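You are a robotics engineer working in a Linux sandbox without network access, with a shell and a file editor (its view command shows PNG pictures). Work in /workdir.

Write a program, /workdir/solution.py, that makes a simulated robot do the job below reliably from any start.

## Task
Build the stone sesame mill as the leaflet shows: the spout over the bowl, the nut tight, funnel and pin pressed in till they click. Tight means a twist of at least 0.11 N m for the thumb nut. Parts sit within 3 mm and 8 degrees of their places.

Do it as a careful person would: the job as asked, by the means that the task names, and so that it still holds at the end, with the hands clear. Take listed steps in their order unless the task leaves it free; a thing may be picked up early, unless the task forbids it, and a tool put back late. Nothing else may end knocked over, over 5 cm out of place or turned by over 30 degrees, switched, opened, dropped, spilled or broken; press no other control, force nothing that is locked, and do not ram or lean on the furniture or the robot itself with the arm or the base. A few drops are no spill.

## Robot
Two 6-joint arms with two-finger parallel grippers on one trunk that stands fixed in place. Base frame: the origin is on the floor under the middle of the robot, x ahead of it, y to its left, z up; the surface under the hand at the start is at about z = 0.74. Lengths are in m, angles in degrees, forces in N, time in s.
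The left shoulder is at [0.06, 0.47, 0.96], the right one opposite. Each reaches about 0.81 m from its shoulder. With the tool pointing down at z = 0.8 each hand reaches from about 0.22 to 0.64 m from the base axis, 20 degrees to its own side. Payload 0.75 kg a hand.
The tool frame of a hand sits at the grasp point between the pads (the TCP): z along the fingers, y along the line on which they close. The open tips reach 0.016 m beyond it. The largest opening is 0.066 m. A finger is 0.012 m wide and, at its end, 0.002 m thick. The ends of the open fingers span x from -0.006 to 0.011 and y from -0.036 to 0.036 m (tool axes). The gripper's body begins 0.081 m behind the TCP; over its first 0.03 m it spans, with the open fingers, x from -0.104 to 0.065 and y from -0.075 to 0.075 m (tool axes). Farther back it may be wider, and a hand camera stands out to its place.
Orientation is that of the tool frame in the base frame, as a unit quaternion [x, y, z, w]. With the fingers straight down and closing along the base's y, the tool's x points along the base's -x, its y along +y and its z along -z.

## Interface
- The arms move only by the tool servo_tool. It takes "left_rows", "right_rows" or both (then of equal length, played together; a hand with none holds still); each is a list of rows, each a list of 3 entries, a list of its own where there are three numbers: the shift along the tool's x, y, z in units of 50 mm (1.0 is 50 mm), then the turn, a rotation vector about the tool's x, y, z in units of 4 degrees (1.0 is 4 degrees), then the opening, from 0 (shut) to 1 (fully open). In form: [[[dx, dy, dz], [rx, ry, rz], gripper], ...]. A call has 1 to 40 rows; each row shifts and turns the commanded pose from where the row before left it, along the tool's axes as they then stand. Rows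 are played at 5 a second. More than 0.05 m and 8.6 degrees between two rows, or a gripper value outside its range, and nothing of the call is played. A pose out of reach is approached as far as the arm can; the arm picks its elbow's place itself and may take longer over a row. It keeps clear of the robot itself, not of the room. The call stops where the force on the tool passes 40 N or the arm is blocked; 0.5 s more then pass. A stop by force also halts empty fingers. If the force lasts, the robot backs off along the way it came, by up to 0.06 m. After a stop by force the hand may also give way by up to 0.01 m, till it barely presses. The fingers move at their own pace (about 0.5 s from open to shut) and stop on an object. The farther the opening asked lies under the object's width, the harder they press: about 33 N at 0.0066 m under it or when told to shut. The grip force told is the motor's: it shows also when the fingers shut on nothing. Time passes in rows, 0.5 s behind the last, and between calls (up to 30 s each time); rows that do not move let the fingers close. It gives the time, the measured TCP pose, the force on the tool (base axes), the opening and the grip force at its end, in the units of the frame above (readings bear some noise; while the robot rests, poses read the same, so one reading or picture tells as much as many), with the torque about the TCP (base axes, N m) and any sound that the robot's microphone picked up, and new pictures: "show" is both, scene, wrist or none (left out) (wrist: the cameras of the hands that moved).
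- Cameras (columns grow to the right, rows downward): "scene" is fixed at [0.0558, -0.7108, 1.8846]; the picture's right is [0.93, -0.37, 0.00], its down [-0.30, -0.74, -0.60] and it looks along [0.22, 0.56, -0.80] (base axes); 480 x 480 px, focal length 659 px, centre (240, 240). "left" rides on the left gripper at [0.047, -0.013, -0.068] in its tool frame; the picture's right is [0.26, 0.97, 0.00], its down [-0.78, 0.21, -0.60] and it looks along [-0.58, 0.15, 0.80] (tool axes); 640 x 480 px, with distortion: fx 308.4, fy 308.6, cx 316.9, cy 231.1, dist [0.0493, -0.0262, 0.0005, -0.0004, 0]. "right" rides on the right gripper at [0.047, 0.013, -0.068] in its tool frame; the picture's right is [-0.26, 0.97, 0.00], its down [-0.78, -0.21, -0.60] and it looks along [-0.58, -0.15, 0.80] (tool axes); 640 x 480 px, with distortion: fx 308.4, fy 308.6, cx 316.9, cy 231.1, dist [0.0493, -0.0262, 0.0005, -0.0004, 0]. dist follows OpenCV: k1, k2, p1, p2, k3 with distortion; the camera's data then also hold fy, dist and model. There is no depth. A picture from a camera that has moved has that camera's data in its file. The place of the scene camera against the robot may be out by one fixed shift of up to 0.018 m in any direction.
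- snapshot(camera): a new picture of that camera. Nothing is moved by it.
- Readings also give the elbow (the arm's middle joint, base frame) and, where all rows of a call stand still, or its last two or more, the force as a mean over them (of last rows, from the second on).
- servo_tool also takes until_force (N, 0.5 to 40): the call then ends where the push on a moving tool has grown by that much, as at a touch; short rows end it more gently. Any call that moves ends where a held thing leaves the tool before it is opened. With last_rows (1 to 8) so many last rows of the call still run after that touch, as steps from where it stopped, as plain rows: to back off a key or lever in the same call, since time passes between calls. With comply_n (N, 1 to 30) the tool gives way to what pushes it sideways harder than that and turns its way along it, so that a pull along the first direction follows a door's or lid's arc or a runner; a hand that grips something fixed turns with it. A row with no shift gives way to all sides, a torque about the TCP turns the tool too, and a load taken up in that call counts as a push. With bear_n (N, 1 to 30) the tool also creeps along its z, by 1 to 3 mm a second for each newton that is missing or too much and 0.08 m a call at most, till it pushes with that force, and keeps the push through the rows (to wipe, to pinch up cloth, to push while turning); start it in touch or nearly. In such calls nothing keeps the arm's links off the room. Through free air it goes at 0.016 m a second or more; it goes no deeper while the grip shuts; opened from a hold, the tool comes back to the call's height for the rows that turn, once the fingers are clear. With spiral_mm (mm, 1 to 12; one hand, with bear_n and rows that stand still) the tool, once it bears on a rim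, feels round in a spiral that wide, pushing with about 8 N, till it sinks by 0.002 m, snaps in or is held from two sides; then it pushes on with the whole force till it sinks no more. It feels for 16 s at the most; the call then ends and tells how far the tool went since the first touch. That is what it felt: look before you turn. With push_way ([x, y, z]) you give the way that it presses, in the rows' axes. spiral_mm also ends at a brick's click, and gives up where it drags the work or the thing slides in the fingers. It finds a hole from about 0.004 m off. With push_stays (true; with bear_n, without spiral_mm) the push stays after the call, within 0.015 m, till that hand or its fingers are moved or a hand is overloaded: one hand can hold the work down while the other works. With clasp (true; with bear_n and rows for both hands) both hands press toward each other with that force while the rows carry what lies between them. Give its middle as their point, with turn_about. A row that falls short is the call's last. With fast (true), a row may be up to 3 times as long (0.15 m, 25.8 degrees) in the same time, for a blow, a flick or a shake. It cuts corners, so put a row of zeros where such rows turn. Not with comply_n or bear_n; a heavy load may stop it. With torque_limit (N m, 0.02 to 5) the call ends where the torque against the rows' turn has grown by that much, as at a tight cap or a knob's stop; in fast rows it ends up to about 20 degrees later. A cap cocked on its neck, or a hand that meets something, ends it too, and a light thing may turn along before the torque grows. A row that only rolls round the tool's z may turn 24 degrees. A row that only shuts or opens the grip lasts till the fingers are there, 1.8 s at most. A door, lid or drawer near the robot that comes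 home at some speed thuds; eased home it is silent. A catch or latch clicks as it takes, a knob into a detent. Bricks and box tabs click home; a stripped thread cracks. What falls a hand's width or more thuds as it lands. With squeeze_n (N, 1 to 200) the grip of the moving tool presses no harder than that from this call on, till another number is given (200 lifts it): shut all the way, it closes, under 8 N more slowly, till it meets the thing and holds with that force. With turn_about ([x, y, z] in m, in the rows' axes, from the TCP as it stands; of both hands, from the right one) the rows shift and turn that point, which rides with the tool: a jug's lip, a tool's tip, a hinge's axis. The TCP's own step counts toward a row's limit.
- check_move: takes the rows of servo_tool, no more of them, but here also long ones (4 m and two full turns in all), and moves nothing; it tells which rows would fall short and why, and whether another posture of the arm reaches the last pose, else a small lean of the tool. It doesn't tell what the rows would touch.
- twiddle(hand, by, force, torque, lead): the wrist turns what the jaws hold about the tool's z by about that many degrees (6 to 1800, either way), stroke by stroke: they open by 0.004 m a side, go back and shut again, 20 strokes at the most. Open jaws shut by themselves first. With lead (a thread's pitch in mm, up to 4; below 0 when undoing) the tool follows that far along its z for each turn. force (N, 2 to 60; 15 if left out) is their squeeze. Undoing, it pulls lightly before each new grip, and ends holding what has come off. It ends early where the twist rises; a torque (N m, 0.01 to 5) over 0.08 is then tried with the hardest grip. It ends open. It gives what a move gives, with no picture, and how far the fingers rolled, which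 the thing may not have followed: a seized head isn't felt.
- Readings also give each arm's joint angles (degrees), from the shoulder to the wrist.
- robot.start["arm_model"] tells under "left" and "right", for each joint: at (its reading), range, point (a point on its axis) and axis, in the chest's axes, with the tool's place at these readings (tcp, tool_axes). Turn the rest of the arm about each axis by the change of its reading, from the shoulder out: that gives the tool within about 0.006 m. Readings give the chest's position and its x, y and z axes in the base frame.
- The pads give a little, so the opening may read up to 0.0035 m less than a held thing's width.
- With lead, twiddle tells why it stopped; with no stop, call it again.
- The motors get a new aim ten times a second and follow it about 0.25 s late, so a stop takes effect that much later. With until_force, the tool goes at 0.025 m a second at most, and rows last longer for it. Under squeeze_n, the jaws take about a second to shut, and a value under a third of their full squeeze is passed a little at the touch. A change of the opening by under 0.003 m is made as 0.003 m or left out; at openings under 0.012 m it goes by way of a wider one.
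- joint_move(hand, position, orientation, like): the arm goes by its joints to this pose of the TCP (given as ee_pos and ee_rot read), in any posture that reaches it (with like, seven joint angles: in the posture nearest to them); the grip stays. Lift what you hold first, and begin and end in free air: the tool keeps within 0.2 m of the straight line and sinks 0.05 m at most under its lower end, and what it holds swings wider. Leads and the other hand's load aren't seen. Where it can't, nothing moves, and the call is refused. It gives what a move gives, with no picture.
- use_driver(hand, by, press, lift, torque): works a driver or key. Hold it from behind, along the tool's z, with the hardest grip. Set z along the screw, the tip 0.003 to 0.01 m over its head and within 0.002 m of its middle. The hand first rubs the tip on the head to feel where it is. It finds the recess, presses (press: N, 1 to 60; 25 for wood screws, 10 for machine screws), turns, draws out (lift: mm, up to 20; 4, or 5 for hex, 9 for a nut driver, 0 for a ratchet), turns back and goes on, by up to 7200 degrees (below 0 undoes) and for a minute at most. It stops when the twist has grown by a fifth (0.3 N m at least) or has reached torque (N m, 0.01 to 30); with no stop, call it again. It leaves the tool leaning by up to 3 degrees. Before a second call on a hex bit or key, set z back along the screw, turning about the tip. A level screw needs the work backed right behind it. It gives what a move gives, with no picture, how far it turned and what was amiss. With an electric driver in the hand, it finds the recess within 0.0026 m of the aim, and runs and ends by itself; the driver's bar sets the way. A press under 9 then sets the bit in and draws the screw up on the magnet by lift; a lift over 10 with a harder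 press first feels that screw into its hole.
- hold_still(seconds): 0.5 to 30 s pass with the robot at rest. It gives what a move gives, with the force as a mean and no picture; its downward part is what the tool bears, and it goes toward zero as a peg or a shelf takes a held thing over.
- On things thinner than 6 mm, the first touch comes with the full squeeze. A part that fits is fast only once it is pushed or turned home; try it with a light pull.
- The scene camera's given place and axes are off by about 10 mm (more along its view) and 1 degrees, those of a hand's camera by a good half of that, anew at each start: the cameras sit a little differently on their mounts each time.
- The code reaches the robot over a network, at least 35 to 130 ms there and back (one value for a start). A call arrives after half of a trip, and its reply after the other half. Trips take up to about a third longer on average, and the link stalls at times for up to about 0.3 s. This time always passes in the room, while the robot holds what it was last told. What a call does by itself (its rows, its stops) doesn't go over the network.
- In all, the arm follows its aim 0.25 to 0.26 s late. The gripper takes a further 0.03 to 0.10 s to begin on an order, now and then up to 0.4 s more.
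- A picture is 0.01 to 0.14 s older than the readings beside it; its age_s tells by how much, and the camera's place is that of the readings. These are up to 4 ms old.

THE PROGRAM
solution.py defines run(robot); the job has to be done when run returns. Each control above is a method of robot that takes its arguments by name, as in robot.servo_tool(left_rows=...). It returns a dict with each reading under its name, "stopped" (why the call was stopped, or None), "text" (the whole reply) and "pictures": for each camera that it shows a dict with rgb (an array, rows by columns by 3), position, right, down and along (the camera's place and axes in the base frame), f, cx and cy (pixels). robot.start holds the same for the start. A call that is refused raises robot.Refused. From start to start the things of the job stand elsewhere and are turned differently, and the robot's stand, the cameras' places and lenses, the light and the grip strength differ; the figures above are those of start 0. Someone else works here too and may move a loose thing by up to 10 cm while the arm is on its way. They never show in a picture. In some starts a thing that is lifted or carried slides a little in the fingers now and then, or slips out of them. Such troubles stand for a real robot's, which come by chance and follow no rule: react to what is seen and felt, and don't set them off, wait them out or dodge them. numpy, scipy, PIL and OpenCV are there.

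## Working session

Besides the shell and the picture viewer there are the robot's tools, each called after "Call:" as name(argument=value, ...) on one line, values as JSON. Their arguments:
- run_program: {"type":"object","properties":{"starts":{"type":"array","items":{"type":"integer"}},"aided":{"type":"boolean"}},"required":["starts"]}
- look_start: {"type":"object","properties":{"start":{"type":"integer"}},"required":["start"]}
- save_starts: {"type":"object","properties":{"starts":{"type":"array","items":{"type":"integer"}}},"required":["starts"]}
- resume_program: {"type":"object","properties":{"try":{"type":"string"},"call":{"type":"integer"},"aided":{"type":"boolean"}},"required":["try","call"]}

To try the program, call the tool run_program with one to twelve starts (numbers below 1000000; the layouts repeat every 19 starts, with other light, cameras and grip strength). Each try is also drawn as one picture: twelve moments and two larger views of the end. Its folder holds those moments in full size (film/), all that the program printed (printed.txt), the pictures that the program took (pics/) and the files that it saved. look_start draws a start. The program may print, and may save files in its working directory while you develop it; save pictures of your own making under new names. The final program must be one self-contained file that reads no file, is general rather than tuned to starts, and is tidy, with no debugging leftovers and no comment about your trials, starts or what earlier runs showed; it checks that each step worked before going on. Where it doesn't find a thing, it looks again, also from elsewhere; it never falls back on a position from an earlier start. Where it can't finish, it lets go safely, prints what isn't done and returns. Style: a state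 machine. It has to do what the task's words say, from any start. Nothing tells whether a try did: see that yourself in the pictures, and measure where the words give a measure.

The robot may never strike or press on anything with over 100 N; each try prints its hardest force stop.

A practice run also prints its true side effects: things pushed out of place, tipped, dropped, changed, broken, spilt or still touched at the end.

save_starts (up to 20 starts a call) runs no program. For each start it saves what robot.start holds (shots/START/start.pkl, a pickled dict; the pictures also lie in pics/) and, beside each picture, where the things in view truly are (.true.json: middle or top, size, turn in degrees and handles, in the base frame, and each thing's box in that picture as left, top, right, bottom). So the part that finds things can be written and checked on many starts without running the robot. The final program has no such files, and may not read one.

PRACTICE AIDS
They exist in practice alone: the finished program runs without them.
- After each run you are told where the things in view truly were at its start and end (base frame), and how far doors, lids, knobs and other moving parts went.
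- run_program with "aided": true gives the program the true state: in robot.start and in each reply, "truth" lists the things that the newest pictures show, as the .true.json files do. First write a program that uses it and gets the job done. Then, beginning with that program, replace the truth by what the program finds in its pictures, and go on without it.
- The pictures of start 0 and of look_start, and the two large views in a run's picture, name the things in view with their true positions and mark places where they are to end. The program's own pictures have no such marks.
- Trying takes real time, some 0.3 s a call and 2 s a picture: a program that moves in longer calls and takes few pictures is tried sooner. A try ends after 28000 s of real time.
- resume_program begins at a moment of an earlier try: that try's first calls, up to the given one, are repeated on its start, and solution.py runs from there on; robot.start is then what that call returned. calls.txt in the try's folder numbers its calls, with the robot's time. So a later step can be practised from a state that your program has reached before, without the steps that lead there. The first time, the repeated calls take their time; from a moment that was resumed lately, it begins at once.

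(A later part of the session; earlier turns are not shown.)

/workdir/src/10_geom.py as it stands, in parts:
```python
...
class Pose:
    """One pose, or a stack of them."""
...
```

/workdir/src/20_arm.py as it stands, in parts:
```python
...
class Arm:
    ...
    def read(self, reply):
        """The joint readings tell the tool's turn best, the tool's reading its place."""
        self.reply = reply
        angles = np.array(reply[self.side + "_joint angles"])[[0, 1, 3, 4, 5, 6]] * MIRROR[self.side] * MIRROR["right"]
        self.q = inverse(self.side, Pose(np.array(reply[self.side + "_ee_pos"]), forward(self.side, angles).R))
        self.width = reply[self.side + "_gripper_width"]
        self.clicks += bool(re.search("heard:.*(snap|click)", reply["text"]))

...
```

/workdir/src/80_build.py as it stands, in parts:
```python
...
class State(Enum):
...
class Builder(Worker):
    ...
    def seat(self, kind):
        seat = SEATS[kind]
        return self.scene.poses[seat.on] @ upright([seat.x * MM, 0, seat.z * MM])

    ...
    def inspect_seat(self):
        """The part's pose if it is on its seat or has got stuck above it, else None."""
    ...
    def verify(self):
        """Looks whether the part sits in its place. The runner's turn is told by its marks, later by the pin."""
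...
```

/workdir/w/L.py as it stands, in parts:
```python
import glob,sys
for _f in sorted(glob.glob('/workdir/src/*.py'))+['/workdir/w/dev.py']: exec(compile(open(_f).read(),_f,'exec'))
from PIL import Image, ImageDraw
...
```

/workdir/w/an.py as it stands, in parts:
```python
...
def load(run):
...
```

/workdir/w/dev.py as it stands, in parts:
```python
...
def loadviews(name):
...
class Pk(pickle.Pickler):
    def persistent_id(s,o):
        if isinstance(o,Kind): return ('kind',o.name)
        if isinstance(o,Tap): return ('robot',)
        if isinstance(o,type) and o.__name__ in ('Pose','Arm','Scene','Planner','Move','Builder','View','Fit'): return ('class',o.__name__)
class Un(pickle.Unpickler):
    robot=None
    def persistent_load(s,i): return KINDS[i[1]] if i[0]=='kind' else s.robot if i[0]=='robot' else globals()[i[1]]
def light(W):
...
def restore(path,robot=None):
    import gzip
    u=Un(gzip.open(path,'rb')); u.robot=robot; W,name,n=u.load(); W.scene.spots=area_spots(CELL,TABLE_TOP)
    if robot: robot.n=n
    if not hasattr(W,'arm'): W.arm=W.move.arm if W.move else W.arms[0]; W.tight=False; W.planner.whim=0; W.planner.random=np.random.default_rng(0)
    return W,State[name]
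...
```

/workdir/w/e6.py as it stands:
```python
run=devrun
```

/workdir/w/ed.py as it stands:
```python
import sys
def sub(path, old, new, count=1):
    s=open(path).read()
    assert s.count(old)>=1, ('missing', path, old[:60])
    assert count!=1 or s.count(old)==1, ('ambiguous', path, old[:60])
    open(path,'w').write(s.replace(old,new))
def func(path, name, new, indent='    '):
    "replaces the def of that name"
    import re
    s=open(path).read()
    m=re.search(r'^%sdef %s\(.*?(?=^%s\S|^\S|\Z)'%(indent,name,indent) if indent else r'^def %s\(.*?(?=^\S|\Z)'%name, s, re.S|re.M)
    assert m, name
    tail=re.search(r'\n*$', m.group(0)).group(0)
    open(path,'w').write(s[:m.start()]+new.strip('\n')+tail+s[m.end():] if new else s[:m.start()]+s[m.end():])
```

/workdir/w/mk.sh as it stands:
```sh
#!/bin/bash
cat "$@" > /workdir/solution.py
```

Call:
run_program(starts=[50,51,52,53,54,55,56,57,58,59,60,62], aided=true)

```text
start 50: the program crashed; ended at 105 s after 53 calls; force stops 0; side effects: none; picture: runs/032_start50/film.png
truly, at the start (base frame, m): mill base middle [0.477, 0.052, 0.826], turned -89.0 degrees; sesame bowl middle [0.324, 0.019, 0.757], turned -104.0 degrees; catch pan middle [0.4, 0.365, 0.756], turned -100.0 degrees; furrowed millstone middle [0.586, 0.396, 0.766], turned -45.0 degrees; runner stone middle [0.514, 0.271, 0.769], turned -100.0 degrees; brass collar middle [0.358, -0.391, 0.746], turned -106.0 degrees; wooden grip middle [0.456, -0.288, 0.771], turned 35.0 degrees; thumb nut middle [0.299, -0.094, 0.748], turned -122.0 degrees; copper funnel middle [0.607, -0.231, 0.756], turned -96.0 degrees; handle pin middle [0.418, -0.154, 0.756], turned 119.0 degrees; mill fittings board middle [0.455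, -0.215, 0.751], turned -90.0 degrees; millstone board middle [0.45, 0.345, 0.744], turned -100.0 degrees; sesame mill leaflet middle [0.746, 0.062, 0.873], turned -83.0 degrees
truly, at the end (base frame, m): mill base middle [0.477, 0.052, 0.826], turned -89.0 degrees; sesame bowl middle [0.324, 0.019, 0.757], turned -104.0 degrees; catch pan middle [0.4, 0.365, 0.756], turned -100.0 degrees; furrowed millstone middle [0.586, 0.396, 0.766], turned -45.0 degrees; runner stone middle [0.514, 0.271, 0.769], turned -100.0 degrees; brass collar middle [0.358, -0.391, 0.746], turned -106.0 degrees; wooden grip middle [0.456, -0.288, 0.771], turned 35.0 degrees; thumb nut middle [0.299, -0.094, 0.748], turned -122.0 degrees; copper funnel middle [0.607, -0.231, 0.756], turned -96.0 degrees; handle pin middle [0.418, -0.154, 0.756], turned 119.0 degrees; millstone board middle [0.45, 0.345, 0.744], turned -100.0 degrees; sesame mill leaflet middle [0.746, 0.062, 0.873], turned -83.0 degrees; mill fittings board middle [0.455, -0.215, 0.751], turned -90.0 degrees
Traceback (most recent call last):
  File "solution.py", line 2207, in devrun
    try: W.run(state)
         ~~~~~^^^^^^^
  File "solution.py", line 1646, in run
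    checkpoint(self, state)  # DEV
    ~~~~~~~~~~^^^^^^^^^^^^^
  File "solution.py", line 2186, in checkpoint
    spots=W.scene.spots; W.scene.spots=None; Pk(f).dump((W,state.name,W.robot.n)); W.scene.spots=spots
                                             ~~~~~~~~~~^^^^^^^^^^^^^^^^^^^^^^^^^^
_pickle.PicklingError: Can't pickle <enum 'State'>: import of module '<run_path>' failed

start 51: the program crashed; ended at 109 s after 53 calls; force stops 0; side effects: none; picture: runs/032_start51/film.png
truly, at the start (base frame, m): mill base middle [0.498, 0.057, 0.826], turned -86.0 degrees; sesame bowl middle [0.385, -0.387, 0.757], turned -101.0 degrees; catch pan middle [0.453, 0.376, 0.756], turned -95.0 degrees; furrowed millstone middle [0.645, 0.425, 0.766], turned 119.0 degrees; runner stone middle [0.574, 0.291, 0.769], turned -95.0 degrees; brass collar middle [0.544, -0.096, 0.754], turned 79.0 degrees; wooden grip middle [0.494, -0.294, 0.771], turned -158.0 degrees; thumb nut middle [0.478, -0.406, 0.748], turned 147.0 degrees; copper funnel middle [0.426, -0.238, 0.76], turned -156.0 degrees; handle pin middle [0.494, -0.181, 0.756], turned -57.0 degrees; mill fittings board middle [0.505, -0.215, 0.751], turned -90.0 degrees; millstone board middle [0.504, 0.36, 0.744], turned -95.0 degrees; sesame mill leaflet middle [0.804, 0.024, 0.873], turned -100.0 degrees
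truly, at the end (base frame, m): mill base middle [0.498, 0.057, 0.826], turned -86.0 degrees; sesame bowl middle [0.385, -0.387, 0.757], turned -101.0 degrees; catch pan middle [0.453, 0.376, 0.756], turned -95.0 degrees; furrowed millstone middle [0.645, 0.425, 0.766], turned 119.0 degrees; runner stone middle [0.574, 0.291, 0.769], turned -95.0 degrees; brass collar middle [0.544, -0.096, 0.754], turned 79.0 degrees; wooden grip middle [0.494, -0.294, 0.771], turned -158.0 degrees; thumb nut middle [0.478, -0.406, 0.748], turned 147.0 degrees; copper funnel middle [0.426, -0.238, 0.76], turned -156.0 degrees; handle pin middle [0.494, -0.181, 0.756], turned -57.0 degrees; millstone board middle [0.504, 0.36, 0.744], turned -95.0 degrees; sesame mill leaflet middle [0.804, 0.024, 0.873], turned -100.0 degrees; mill fittings board middle [0.505, -0.215, 0.751], turned -90.0 degrees; blue tea bowl middle [0.473, -0.638, 0.763], turned -90.0 degrees
Traceback (most recent call last):
  File "solution.py", line 2207, in devrun
    try: W.run(state)
         ~~~~~^^^^^^^
  File "solution.py", line 1646, in run
    checkpoint(self, state)  # DEV
    ~~~~~~~~~~^^^^^^^^^^^^^
  File "solution.py", line 2186, in checkpoint
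    spots=W.scene.spots; W.scene.spots=None; Pk(f).dump((W,state.name,W.robot.n)); W.scene.spots=spots
                                             ~~~~~~~~~~^^^^^^^^^^^^^^^^^^^^^^^^^^
_pickle.PicklingError: Can't pickle <enum 'State'>: import of module '<run_path>' failed

start 52: the program crashed; ended at 106 s after 53 calls; force stops 0; side effects: none; picture: runs/032_start52/film.png
truly, at the start (base frame, m): mill base middle [0.441, 0.077, 0.826], turned -168.0 degrees; sesame bowl middle [0.326, -0.329, 0.765], turned -43.0 degrees; catch pan middle [0.386, 0.355, 0.756], turned -89.0 degrees; furrowed millstone middle [0.57, 0.417, 0.766], turned -80.0 degrees; runner stone middle [0.515, 0.284, 0.769], turned -89.0 degrees; brass collar middle [0.29, -0.14, 0.75], turned 51.0 degrees; wooden grip middle [0.487, -0.292, 0.771], turned 35.0 degrees; thumb nut middle [0.431, -0.13, 0.756], turned -155.0 degrees; copper funnel middle [0.468, -0.408, 0.752], turned -46.0 degrees; handle pin middle [0.463, -0.191, 0.756], turned 53.0 degrees; millstone board middle [0.438, 0.345, 0.744], turned -89.0 degrees; mill fittings board middle [0.437, -0.222, 0.751], turned -88.0 degrees
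truly, at the end (base frame, m): mill base middle [0.441, 0.077, 0.826], turned -168.0 degrees; sesame bowl middle [0.326, -0.329, 0.765], turned -43.0 degrees; catch pan middle [0.386, 0.355, 0.756], turned -89.0 degrees; furrowed millstone middle [0.57, 0.417, 0.766], turned -80.0 degrees; runner stone middle [0.515, 0.284, 0.769], turned -89.0 degrees; brass collar middle [0.29, -0.14, 0.75], turned 51.0 degrees; wooden grip middle [0.487, -0.292, 0.771], turned 35.0 degrees; thumb nut middle [0.431, -0.13, 0.756], turned -155.0 degrees; copper funnel middle [0.468, -0.408, 0.752], turned -46.0 degrees; handle pin middle [0.463, -0.191, 0.756], turned 53.0 degrees; millstone board middle [0.438, 0.345, 0.744], turned -89.0 degrees; sesame mill leaflet middle [0.759, 0.013, 0.873], turned -100.0 degrees; mill fittings board middle [0.437, -0.222, 0.751], turned -88.0 degrees; blue tea bowl middle [0.423, -0.638, 0.763], turned -90.0 degrees
Traceback (most recent call last):
  File "solution.py", line 2207, in devrun
    try: W.run(state)
         ~~~~~^^^^^^^
  File "solution.py", line 1646, in run
    checkpoint(self, state)  # DEV
    ~~~~~~~~~~^^^^^^^^^^^^^
  File "solution.py", line 2186, in checkpoint
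    spots=W.scene.spots; W.scene.spots=None; Pk(f).dump((W,state.name,W.robot.n)); W.scene.spots=spots
                                             ~~~~~~~~~~^^^^^^^^^^^^^^^^^^^^^^^^^^
_pickle.PicklingError: Can't pickle <enum 'State'>: import of module '<run_path>' failed

start 53: the program crashed; ended at 110 s after 53 calls; force stops 0; side effects: none; picture: runs/032_start53/film.png
truly, at the start (base frame, m): mill base middle [0.496, -0.047, 0.826], turned -89.0 degrees; sesame bowl middle [0.408, -0.533, 0.757], turned -129.0 degrees; catch pan middle [0.359, 0.211, 0.756], turned 102.0 degrees; furrowed millstone middle [0.45, 0.431, 0.764], turned 128.0 degrees; runner stone middle [0.536, 0.283, 0.769], turned -87.0 degrees; brass collar middle [0.326, -0.314, 0.754], turned 50.0 degrees; wooden grip middle [0.424, -0.395, 0.771], turned -164.0 degrees; thumb nut middle [0.561, -0.197, 0.756], turned -101.0 degrees; copper funnel middle [0.573, -0.369, 0.76], turned -87.0 degrees; handle pin middle [0.473, -0.357, 0.756], turned -152.0 degrees; millstone board middle [0.434, 0.279, 0.744], turned -85.0 degrees; mill fittings board middle [0.455, -0.315, 0.751], turned -90.0 degrees; sesame mill leaflet middle [0.773, -0.031, 0.873], turned -92.0 degrees
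truly, at the end (base frame, m): mill base middle [0.43, -0.023, 0.826], turned -88.0 degrees; sesame bowl middle [0.408, -0.533, 0.757], turned -129.0 degrees; catch pan middle [0.359, 0.211, 0.756], turned 102.0 degrees; furrowed millstone middle [0.45, 0.431, 0.764], turned 128.0 degrees; runner stone middle [0.536, 0.283, 0.769], turned -87.0 degrees; brass collar middle [0.326, -0.314, 0.754], turned 50.0 degrees; wooden grip middle [0.424, -0.395, 0.771], turned -164.0 degrees; thumb nut middle [0.561, -0.197, 0.756], turned -101.0 degrees; copper funnel middle [0.573, -0.369, 0.76], turned -87.0 degrees; handle pin middle [0.473, -0.357, 0.756], turned -152.0 degrees; millstone board middle [0.434, 0.279, 0.744], turned -85.0 degrees; sesame mill leaflet middle [0.773, -0.031, 0.873], turned -92.0 degrees; mill fittings board middle [0.455, -0.315, 0.751], turned -90.0 degrees
Traceback (most recent call last):
  File "solution.py", line 2207, in devrun
    try: W.run(state)
         ~~~~~^^^^^^^
  File "solution.py", line 1646, in run
    checkpoint(self, state)  # DEV
    ~~~~~~~~~~^^^^^^^^^^^^^
  File "solution.py", line 2186, in checkpoint
    spots=W.scene.spots; W.scene.spots=None; Pk(f).dump((W,state.name,W.robot.n)); W.scene.spots=spots
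                                             ~~~~~~~~~~^^^^^^^^^^^^^^^^^^^^^^^^^^
_pickle.PicklingError: Can't pickle <enum 'State'>: import of module '<run_path>' failed

start 54: the program crashed; ended at 107 s after 53 calls; force stops 0; side effects: none; picture: runs/032_start54/film.png
truly, at the start (base frame, m): mill base middle [0.456, 0.057, 0.826], turned -91.0 degrees; sesame bowl middle [0.385, -0.414, 0.757], turned -145.0 degrees; catch pan middle [0.399, 0.395, 0.756], turned -94.0 degrees; furrowed millstone middle [0.571, 0.496, 0.766], turned -54.0 degrees; runner stone middle [0.54, 0.299, 0.769], turned -14.0 degrees; brass collar middle [0.56, -0.348, 0.751], turned 174.0 degrees; wooden grip middle [0.485, -0.297, 0.771], turned -90.0 degrees; thumb nut middle [0.612, -0.04, 0.748], turned -116.0 degrees; copper funnel middle [0.625, 0.031, 0.752], turned -107.0 degrees; handle pin middle [0.42, -0.27, 0.756], turned 117.0 degrees; mill fittings board middle [0.455, -0.215, 0.751], turned -90.0 degrees; millstone board middle [0.45, 0.38, 0.744], turned -94.0 degrees
truly, at the end (base frame, m): mill base middle [0.456, 0.057, 0.826], turned -91.0 degrees; sesame bowl middle [0.385, -0.414, 0.757], turned -145.0 degrees; catch pan middle [0.399, 0.395, 0.756], turned -94.0 degrees; furrowed millstone middle [0.571, 0.496, 0.766], turned -54.0 degrees; runner stone middle [0.54, 0.299, 0.769], turned -14.0 degrees; brass collar middle [0.56, -0.348, 0.751], turned 174.0 degrees; wooden grip middle [0.485, -0.297, 0.771], turned -90.0 degrees; thumb nut middle [0.612, -0.04, 0.748], turned -116.0 degrees; copper funnel middle [0.625, 0.031, 0.752], turned -107.0 degrees; handle pin middle [0.42, -0.27, 0.756], turned 117.0 degrees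; millstone board middle [0.45, 0.38, 0.744], turned -94.0 degrees; sesame mill leaflet middle [0.765, 0.018, 0.873], turned -90.0 degrees; mill fittings board middle [0.455, -0.215, 0.751], turned -90.0 degrees; blue tea bowl middle [0.423, -0.638, 0.763], turned -90.0 degrees
Traceback (most recent call last):
  File "solution.py", line 2207, in devrun
    try: W.run(state)
         ~~~~~^^^^^^^
  File "solution.py", line 1646, in run
    checkpoint(self, state)  # DEV
    ~~~~~~~~~~^^^^^^^^^^^^^
  File "solution.py", line 2186, in checkpoint
    spots=W.scene.spots; W.scene.spots=None; Pk(f).dump((W,state.name,W.robot.n)); W.scene.spots=spots
                                             ~~~~~~~~~~^^^^^^^^^^^^^^^^^^^^^^^^^^
_pickle.PicklingError: Can't pickle <enum 'State'>: import of module '<run_path>' failed

start 55: the program crashed; ended at 108 s after 53 calls; force stops 0; side effects: none; picture: runs/032_start55/film.png
truly, at the start (base frame, m): mill base middle [0.449, 0.056, 0.826], turned 169.0 degrees; sesame bowl middle [0.571, -0.169, 0.765], turned -138.0 degrees; catch pan middle [0.352, 0.382, 0.756], turned -93.0 degrees; furrowed millstone middle [0.59, 0.437, 0.765], turned 102.0 degrees; runner stone middle [0.547, 0.305, 0.769], turned 87.0 degrees; brass collar middle [0.56, -0.346, 0.752], turned 69.0 degrees; wooden grip middle [0.466, -0.308, 0.771], turned 126.0 degrees; thumb nut middle [0.325, -0.38, 0.748], turned 171.0 degrees; copper funnel middle [0.5, -0.401, 0.752], turned -158.0 degrees; handle pin middle [0.457, -0.21, 0.756], turned -78.0 degrees; mill fittings board middle [0.455, -0.215, 0.751], turned -90.0 degrees; millstone board middle [0.447, 0.384, 0.744], turned -89.0 degrees
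truly, at the end (base frame, m): mill base middle [0.449, 0.056, 0.826], turned 169.0 degrees; sesame bowl middle [0.571, -0.169, 0.765], turned -138.0 degrees; catch pan middle [0.352, 0.382, 0.756], turned -93.0 degrees; furrowed millstone middle [0.59, 0.437, 0.765], turned 102.0 degrees; runner stone middle [0.547, 0.305, 0.769], turned 87.0 degrees; brass collar middle [0.56, -0.346, 0.752], turned 69.0 degrees; wooden grip middle [0.466, -0.308, 0.771], turned 126.0 degrees; copper funnel middle [0.5, -0.401, 0.752], turned -158.0 degrees; handle pin middle [0.457, -0.21, 0.756], turned -78.0 degrees; sesame mill leaflet middle [0.746, 0.112, 0.873], turned -83.0 degrees; mill fittings board middle [0.455, -0.215, 0.751], turned -90.0 degrees; millstone board middle [0.447, 0.384, 0.744], turned -89.0 degrees
Traceback (most recent call last):
  File "solution.py", line 2207, in devrun
    try: W.run(state)
         ~~~~~^^^^^^^
  File "solution.py", line 1646, in run
    checkpoint(self, state)  # DEV
    ~~~~~~~~~~^^^^^^^^^^^^^
  File "solution.py", line 2186, in checkpoint
    spots=W.scene.spots; W.scene.spots=None; Pk(f).dump((W,state.name,W.robot.n)); W.scene.spots=spots
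                                             ~~~~~~~~~~^^^^^^^^^^^^^^^^^^^^^^^^^^
_pickle.PicklingError: Can't pickle <enum 'State'>: import of module '<run_path>' failed

start 56: the program crashed; ended at 106 s after 53 calls; force stops 0; side effects: none; picture: runs/032_start56/film.png
truly, at the start (base frame, m): mill base middle [0.506, -0.049, 0.826], turned -85.0 degrees; sesame bowl middle [0.358, -0.041, 0.757], turned 140.0 degrees; catch pan middle [0.393, 0.271, 0.756], turned -86.0 degrees; furrowed millstone middle [0.584, 0.382, 0.765], turned -88.0 degrees; runner stone middle [0.556, 0.208, 0.769], turned -1.0 degrees; brass collar middle [0.349, -0.517, 0.746], turned 124.0 degrees; wooden grip middle [0.485, -0.397, 0.771], turned -90.0 degrees; thumb nut middle [0.505, -0.223, 0.756], turned -157.0 degrees; copper funnel middle [0.529, -0.476, 0.752], turned -87.0 degrees; handle pin middle [0.491, -0.354, 0.756], turned -169.0 degrees; millstone board middle [0.446, 0.263, 0.744], turned -86.0 degrees; mill fittings board middle [0.455, -0.315, 0.751], turned -90.0 degrees
truly, at the end (base frame, m): mill base middle [0.506, -0.049, 0.826], turned -85.0 degrees; sesame bowl middle [0.358, -0.041, 0.757], turned 140.0 degrees; catch pan middle [0.393, 0.271, 0.756], turned -86.0 degrees; furrowed millstone middle [0.584, 0.382, 0.765], turned -88.0 degrees; runner stone middle [0.556, 0.208, 0.769], turned -1.0 degrees; brass collar middle [0.349, -0.517, 0.746], turned 124.0 degrees; wooden grip middle [0.485, -0.397, 0.771], turned -90.0 degrees; thumb nut middle [0.505, -0.223, 0.756], turned -157.0 degrees; copper funnel middle [0.529, -0.476, 0.752], turned -87.0 degrees; handle pin middle [0.491, -0.354, 0.756], turned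 -169.0 degrees; millstone board middle [0.446, 0.263, 0.744], turned -86.0 degrees; sesame mill leaflet middle [0.783, -0.035, 0.873], turned -102.0 degrees; mill fittings board middle [0.455, -0.315, 0.751], turned -90.0 degrees
Traceback (most recent call last):
  File "solution.py", line 2207, in devrun
    try: W.run(state)
         ~~~~~^^^^^^^
  File "solution.py", line 1646, in run
    checkpoint(self, state)  # DEV
    ~~~~~~~~~~^^^^^^^^^^^^^
  File "solution.py", line 2186, in checkpoint
    spots=W.scene.spots; W.scene.spots=None; Pk(f).dump((W,state.name,W.robot.n)); W.scene.spots=spots
                                             ~~~~~~~~~~^^^^^^^^^^^^^^^^^^^^^^^^^^
_pickle.PicklingError: Can't pickle <enum 'State'>: import of module '<run_path>' failed

start 57: the program crashed; ended at 106 s after 53 calls; force stops 0; side effects: none; picture: runs/032_start57/film.png
truly, at the start (base frame, m): mill base middle [0.434, 0.054, 0.826], turned 173.0 degrees; sesame bowl middle [0.37, -0.089, 0.765], turned 14.0 degrees; catch pan middle [0.354, 0.315, 0.756], turned -83.0 degrees; furrowed millstone middle [0.513, 0.457, 0.765], turned -128.0 degrees; runner stone middle [0.54, 0.243, 0.769], turned 79.0 degrees; brass collar middle [0.296, -0.296, 0.754], turned 95.0 degrees; wooden grip middle [0.439, -0.284, 0.771], turned -93.0 degrees; thumb nut middle [0.466, -0.376, 0.748], turned 66.0 degrees; copper funnel middle [0.613, -0.073, 0.752], turned -142.0 degrees; handle pin middle [0.461, -0.153, 0.756], turned 61.0 degrees; mill fittings board middle [0.414, -0.2, 0.751], turned -93.0 degrees; millstone board middle [0.436, 0.315, 0.744], turned -89.0 degrees
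truly, at the end (base frame, m): mill base middle [0.434, 0.054, 0.826], turned 173.0 degrees; sesame bowl middle [0.37, -0.089, 0.765], turned 14.0 degrees; catch pan middle [0.354, 0.315, 0.756], turned -83.0 degrees; furrowed millstone middle [0.513, 0.457, 0.765], turned -128.0 degrees; runner stone middle [0.54, 0.243, 0.769], turned 79.0 degrees; brass collar middle [0.296, -0.296, 0.754], turned 95.0 degrees; wooden grip middle [0.439, -0.284, 0.771], turned -93.0 degrees; thumb nut middle [0.466, -0.376, 0.748], turned 66.0 degrees; copper funnel middle [0.613, -0.073, 0.752], turned -142.0 degrees; handle pin middle [0.461, -0.153, 0.756], turned 61.0 degrees; millstone board middle [0.436, 0.315, 0.744], turned -89.0 degrees; mill fittings board middle [0.414, -0.2, 0.751], turned -93.0 degrees; sesame mill leaflet middle [0.75, 0.043, 0.873], turned -91.0 degrees
Traceback (most recent call last):
  File "solution.py", line 2207, in devrun
    try: W.run(state)
         ~~~~~^^^^^^^
  File "solution.py", line 1646, in run
    checkpoint(self, state)  # DEV
    ~~~~~~~~~~^^^^^^^^^^^^^
  File "solution.py", line 2186, in checkpoint
    spots=W.scene.spots; W.scene.spots=None; Pk(f).dump((W,state.name,W.robot.n)); W.scene.spots=spots
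                                             ~~~~~~~~~~^^^^^^^^^^^^^^^^^^^^^^^^^^
_pickle.PicklingError: Can't pickle <enum 'State'>: import of module '<run_path>' failed

start 58: the program crashed; ended at 109 s after 53 calls; force stops 0; side effects: none; picture: runs/032_start58/film.png
truly, at the start (base frame, m): mill base middle [0.512, -0.094, 0.826], turned -96.0 degrees; sesame bowl middle [0.583, -0.271, 0.765], turned 120.0 degrees; catch pan middle [0.413, 0.204, 0.756], turned 107.0 degrees; furrowed millstone middle [0.615, 0.358, 0.765], turned -82.0 degrees; runner stone middle [0.566, 0.158, 0.769], turned -86.0 degrees; brass collar middle [0.521, -0.591, 0.746], turned -111.0 degrees; wooden grip middle [0.489, -0.429, 0.771], turned 10.0 degrees; thumb nut middle [0.399, -0.543, 0.748], turned 174.0 degrees; copper funnel middle [0.499, -0.276, 0.76], turned 89.0 degrees; handle pin middle [0.535, -0.377, 0.776], turned -90.0 degrees; millstone board middle [0.486, 0.214, 0.744], turned -86.0 degrees; mill fittings board middle [0.505, -0.365, 0.751], turned -90.0 degrees
truly, at the end (base frame, m): mill base middle [0.512, -0.094, 0.826], turned -96.0 degrees; sesame bowl middle [0.583, -0.271, 0.765], turned 120.0 degrees; catch pan middle [0.413, 0.204, 0.756], turned 107.0 degrees; furrowed millstone middle [0.615, 0.358, 0.765], turned -82.0 degrees; runner stone middle [0.566, 0.158, 0.769], turned -86.0 degrees; brass collar middle [0.521, -0.591, 0.746], turned -111.0 degrees; wooden grip middle [0.489, -0.429, 0.771], turned 10.0 degrees; thumb nut middle [0.399, -0.543, 0.748], turned 174.0 degrees; copper funnel middle [0.499, -0.276, 0.76], turned 89.0 degrees; handle pin middle [0.535, -0.377, 0.776], turned -90.0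 degrees; millstone board middle [0.486, 0.214, 0.744], turned -86.0 degrees; mill fittings board middle [0.505, -0.365, 0.751], turned -90.0 degrees; sesame mill leaflet middle [0.832, -0.118, 0.873], turned -85.0 degrees
Traceback (most recent call last):
  File "solution.py", line 2207, in devrun
    try: W.run(state)
         ~~~~~^^^^^^^
  File "solution.py", line 1646, in run
    checkpoint(self, state)  # DEV
    ~~~~~~~~~~^^^^^^^^^^^^^
  File "solution.py", line 2186, in checkpoint
    spots=W.scene.spots; W.scene.spots=None; Pk(f).dump((W,state.name,W.robot.n)); W.scene.spots=spots
                                             ~~~~~~~~~~^^^^^^^^^^^^^^^^^^^^^^^^^^
_pickle.PicklingError: Can't pickle <enum 'State'>: import of module '<run_path>' failed

start 59: the program crashed; ended at 107 s after 53 calls; force stops 0; side effects: none; picture: runs/032_start59/film.png
truly, at the start (base frame, m): mill base middle [0.523, 0.019, 0.826], turned -94.0 degrees; sesame bowl middle [0.388, 0.13, 0.757], turned -83.0 degrees; catch pan middle [0.439, 0.331, 0.756], turned -91.0 degrees; furrowed millstone middle [0.609, 0.409, 0.766], turned -156.0 degrees; runner stone middle [0.566, 0.256, 0.769], turned -91.0 degrees; brass collar middle [0.365, -0.326, 0.754], turned -173.0 degrees; wooden grip middle [0.465, -0.35, 0.771], turned -155.0 degrees; thumb nut middle [0.348, 0.015, 0.748], turned -62.0 degrees; copper funnel middle [0.577, -0.16, 0.76], turned 136.0 degrees; handle pin middle [0.477, -0.297, 0.756], turned -136.0 degrees; millstone board middle [0.491, 0.319, 0.744], turned -91.0 degrees; mill fittings board middle [0.496, -0.274, 0.751], turned -89.0 degrees
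truly, at the end (base frame, m): mill base middle [0.523, 0.019, 0.826], turned -94.0 degrees; sesame bowl middle [0.388, 0.13, 0.757], turned -83.0 degrees; catch pan middle [0.439, 0.331, 0.756], turned -91.0 degrees; furrowed millstone middle [0.609, 0.409, 0.766], turned -156.0 degrees; runner stone middle [0.566, 0.256, 0.769], turned -91.0 degrees; brass collar middle [0.365, -0.326, 0.754], turned -173.0 degrees; wooden grip middle [0.465, -0.35, 0.771], turned -155.0 degrees; copper funnel middle [0.577, -0.16, 0.76], turned 136.0 degrees; handle pin middle [0.477, -0.297, 0.756], turned -136.0 degrees; millstone board middle [0.491, 0.319, 0.744], turned -91.0 degrees; sesame mill leaflet middle [0.796, 0.023, 0.873], turned -92.0 degrees; mill fittings board middle [0.496, -0.274, 0.751], turned -89.0 degrees
Traceback (most recent call last):
  File "solution.py", line 2207, in devrun
    try: W.run(state)
         ~~~~~^^^^^^^
  File "solution.py", line 1646, in run
    checkpoint(self, state)  # DEV
    ~~~~~~~~~~^^^^^^^^^^^^^
  File "solution.py", line 2186, in checkpoint
    spots=W.scene.spots; W.scene.spots=None; Pk(f).dump((W,state.name,W.robot.n)); W.scene.spots=spots
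                                             ~~~~~~~~~~^^^^^^^^^^^^^^^^^^^^^^^^^^
_pickle.PicklingError: Can't pickle <enum 'State'>: import of module '<run_path>' failed

start 60: the program crashed; ended at 107 s after 53 calls; force stops 0; side effects: none; picture: runs/032_start60/film.png
truly, at the start (base frame, m): mill base middle [0.42, 0.008, 0.826], turned -89.0 degrees; sesame bowl middle [0.26, 0.041, 0.757], turned -34.0 degrees; catch pan middle [0.324, 0.344, 0.756], turned -91.0 degrees; furrowed millstone middle [0.533, 0.382, 0.764], turned -166.0 degrees; runner stone middle [0.491, 0.231, 0.769], turned 93.0 degrees; brass collar middle [0.484, -0.178, 0.754], turned 14.0 degrees; wooden grip middle [0.454, -0.367, 0.771], turned 6.0 degrees; thumb nut middle [0.272, -0.042, 0.748], turned 12.0 degrees; copper funnel middle [0.27, -0.095, 0.752], turned 47.0 degrees; handle pin middle [0.379, -0.287, 0.756], turned -43.0 degrees; millstone board middle [0.376, 0.332, 0.744], turned -91.0 degrees; mill fittings board middle [0.405, -0.265, 0.751], turned -90.0 degrees; sesame mill leaflet middle [0.693, 0.035, 0.873], turned -96.0 degrees
truly, at the end (base frame, m): mill base middle [0.42, 0.008, 0.826], turned -89.0 degrees; sesame bowl middle [0.26, 0.041, 0.757], turned -34.0 degrees; catch pan middle [0.324, 0.344, 0.756], turned -91.0 degrees; furrowed millstone middle [0.533, 0.382, 0.764], turned -166.0 degrees; runner stone middle [0.491, 0.231, 0.769], turned 93.0 degrees; brass collar middle [0.484, -0.178, 0.754], turned 14.0 degrees; wooden grip middle [0.454, -0.367, 0.771], turned 6.0 degrees; thumb nut middle [0.272, -0.042, 0.748], turned 12.0 degrees; copper funnel middle [0.27, -0.095, 0.752], turned 47.0 degrees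; handle pin middle [0.379, -0.287, 0.756], turned -43.0 degrees; millstone board middle [0.376, 0.332, 0.744], turned -91.0 degrees; sesame mill leaflet middle [0.693, 0.035, 0.873], turned -96.0 degrees; mill fittings board middle [0.405, -0.265, 0.751], turned -90.0 degrees; blue tea bowl middle [0.373, -0.688, 0.763], turned -90.0 degrees
Traceback (most recent call last):
  File "solution.py", line 2207, in devrun
    try: W.run(state)
         ~~~~~^^^^^^^
  File "solution.py", line 1646, in run
    checkpoint(self, state)  # DEV
    ~~~~~~~~~~^^^^^^^^^^^^^
  File "solution.py", line 2186, in checkpoint
    spots=W.scene.spots; W.scene.spots=None; Pk(f).dump((W,state.name,W.robot.n)); W.scene.spots=spots
                                             ~~~~~~~~~~^^^^^^^^^^^^^^^^^^^^^^^^^^
_pickle.PicklingError: Can't pickle <enum 'State'>: import of module '<run_path>' failed

start 62: the program crashed; ended at 109 s after 53 calls; force stops 0; side effects: none; picture: runs/032_start62/film.png
truly, at the start (base frame, m): mill base middle [0.499, 0.062, 0.826], turned -113.0 degrees; sesame bowl middle [0.607, -0.211, 0.761], turned -47.0 degrees; catch pan middle [0.398, 0.376, 0.756], turned -77.0 degrees; furrowed millstone middle [0.535, 0.548, 0.764], turned -127.0 degrees; runner stone middle [0.54, 0.333, 0.769], turned -77.0 degrees; brass collar middle [0.315, -0.103, 0.752], turned 95.0 degrees; wooden grip middle [0.43, -0.311, 0.771], turned -170.0 degrees; thumb nut middle [0.425, -0.374, 0.748], turned 68.0 degrees; copper funnel middle [0.296, -0.018, 0.752], turned 118.0 degrees; handle pin middle [0.434, -0.162, 0.756], turned -130.0 degrees; millstone board middle [0.452, 0.377, 0.744], turned -77.0 degrees; mill fittings board middle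 [0.455, -0.215, 0.751], turned -90.0 degrees; sesame mill leaflet middle [0.782, 0.104, 0.873], turned -88.0 degrees
truly, at the end (base frame, m): mill base middle [0.559, 0.111, 0.826], turned -114.0 degrees; sesame bowl middle [0.607, -0.211, 0.761], turned -47.0 degrees; catch pan middle [0.398, 0.376, 0.756], turned -77.0 degrees; furrowed millstone middle [0.535, 0.548, 0.764], turned -127.0 degrees; runner stone middle [0.54, 0.333, 0.769], turned -77.0 degrees; brass collar middle [0.315, -0.103, 0.752], turned 95.0 degrees; wooden grip middle [0.43, -0.311, 0.771], turned -170.0 degrees; thumb nut middle [0.425, -0.374, 0.748], turned 68.0 degrees; copper funnel middle [0.296, -0.018, 0.752], turned 118.0 degrees; handle pin middle [0.434, -0.162, 0.756], turned -130.0 degrees; millstone board middle [0.452, 0.377, 0.744], turned -77.0 degrees; sesame mill leaflet middle [0.782, 0.104, 0.873], turned -88.0 degrees; mill fittings board middle [0.455, -0.215, 0.751], turned -90.0 degrees; blue tea bowl middle [0.423, -0.638, 0.763], turned -90.0 degrees
Traceback (most recent call last):
  File "solution.py", line 2207, in devrun
    try: W.run(state)
         ~~~~~^^^^^^^
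  File "solution.py", line 1646, in run
    checkpoint(self, state)  # DEV
    ~~~~~~~~~~^^^^^^^^^^^^^
  File "solution.py", line 2186, in checkpoint
    spots=W.scene.spots; W.scene.spots=None; Pk(f).dump((W,state.name,W.robot.n)); W.scene.spots=spots
                                             ~~~~~~~~~~^^^^^^^^^^^^^^^^^^^^^^^^^^
_pickle.PicklingError: Can't pickle <enum 'State'>: import of module '<run_path>' failed
```

```bash
cd /workdir; export OMP_NUM_THREADS=1; cat > w/e.py <<'EOF'
exec(open('w/ed.py').read())
P='w/dev.py'
sub(P,"        if isinstance(o,Tap): return ('robot',)\n","        if isinstance(o,Tap): return ('robot',)\n        if isinstance(o,State): return ('state',o.name)\n")
sub(P,"s.robot if i[0]=='robot' else","State[i[1]] if i[0]=='state' else s.robot if i[0]=='robot' else")
sub(P,"spots=W.scene.spots; W.scene.spots=None; Pk(f).dump((W,state.name,W.robot.n)); W.scene.spots=spots","""spots=W.scene.spots; W.scene.spots=None
            try: Pk(f).dump((W,state.name,W.robot.n))
            except Exception as e: plog('   no checkpoint',e)
            W.scene.spots=spots""")
sub(P,"""    try: W.run(state)
    finally""","""    try: W.run(state)
    except Exception as e:
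        import traceback; plog('CRASH',traceback.format_exc()); print('CRASH',repr(e))
    finally""")
EOF
python w/e.py; w/mk.sh src/*.py w/dev.py w/e6.py; cat > w/t11.py <<'EOF'
exec(open('/workdir/w/L.py').read())
import io
# dry run of the changed states on stored pictures
W,s=restore('runs/030_start46/ck/580_PRESS_handle.pkl'); W.after_aligning=State.VERIFY; W.dead_ends=[]
b=io.BytesIO(); Pk(b).dump(W.after_aligning); print(Un(io.BytesIO(b.getvalue())).load())
arms,V,D=loadviews('runs/030_start46/v.pkl')
K=[(n,Pose(*p),[V[i] for i in idx]) for n,p,idx in D['keep']]
vs=[v for n,p,v in K if n=='handle pin' and len(v)==2][-2]
class R: start={}; n=0
W.robot=R(); W.look_at=lambda *a: vs
plog=print
print(W.verify()); W.built.pop(); print(W.inspect_seat().p, W.seat(pin).p)
EOF
python w/t11.py
```

```text
State.VERIFY
   refit runner stone sup 0.44 n 214 moved [ 0.2 -0.1  0.1] [ 0. -0.  0.]
   refit handle pin sup 0.55 n 142 moved [ 0.1 -0.1  0.6] [ 0.1 -1.   0. ]
   turned by 0.1
State.CHOOSE
   on seat sup 0.55 [0.2 0.1 0.6] tilt 1.0
[ 0.4586 -0.0324  0.859 ] [ 0.4584 -0.0325  0.8584]
```

```bash
cd /workdir; ls; ls runs | tail -20; cat w/mk.sh; cat w/resume.txt; wc -l src/*.py solution.py
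```

```text
pics
runs
shots
solution.py
src
start0
w
030_start43
030_start44
030_start45
030_start46
030_start47
030_start48
030_start49
031_start43
032_start50
032_start51
032_start52
032_start53
032_start54
032_start55
032_start56
032_start57
032_start58
032_start59
032_start60
032_start62
#!/bin/bash
cat "$@" > /workdir/solution.py
    32 src/00_head.py
   131 src/10_geom.py
   148 src/20_arm.py
    86 src/30_view.py
   114 src/35_calib.py
   108 src/40_shape.py
    82 src/42_parts.py
   142 src/45_fit.py
   230 src/50_find.py
   139 src/55_scene.py
   243 src/60_plan.py
   131 src/70_work.py
   538 src/80_build.py
  2215 solution.py
  4339 total
```

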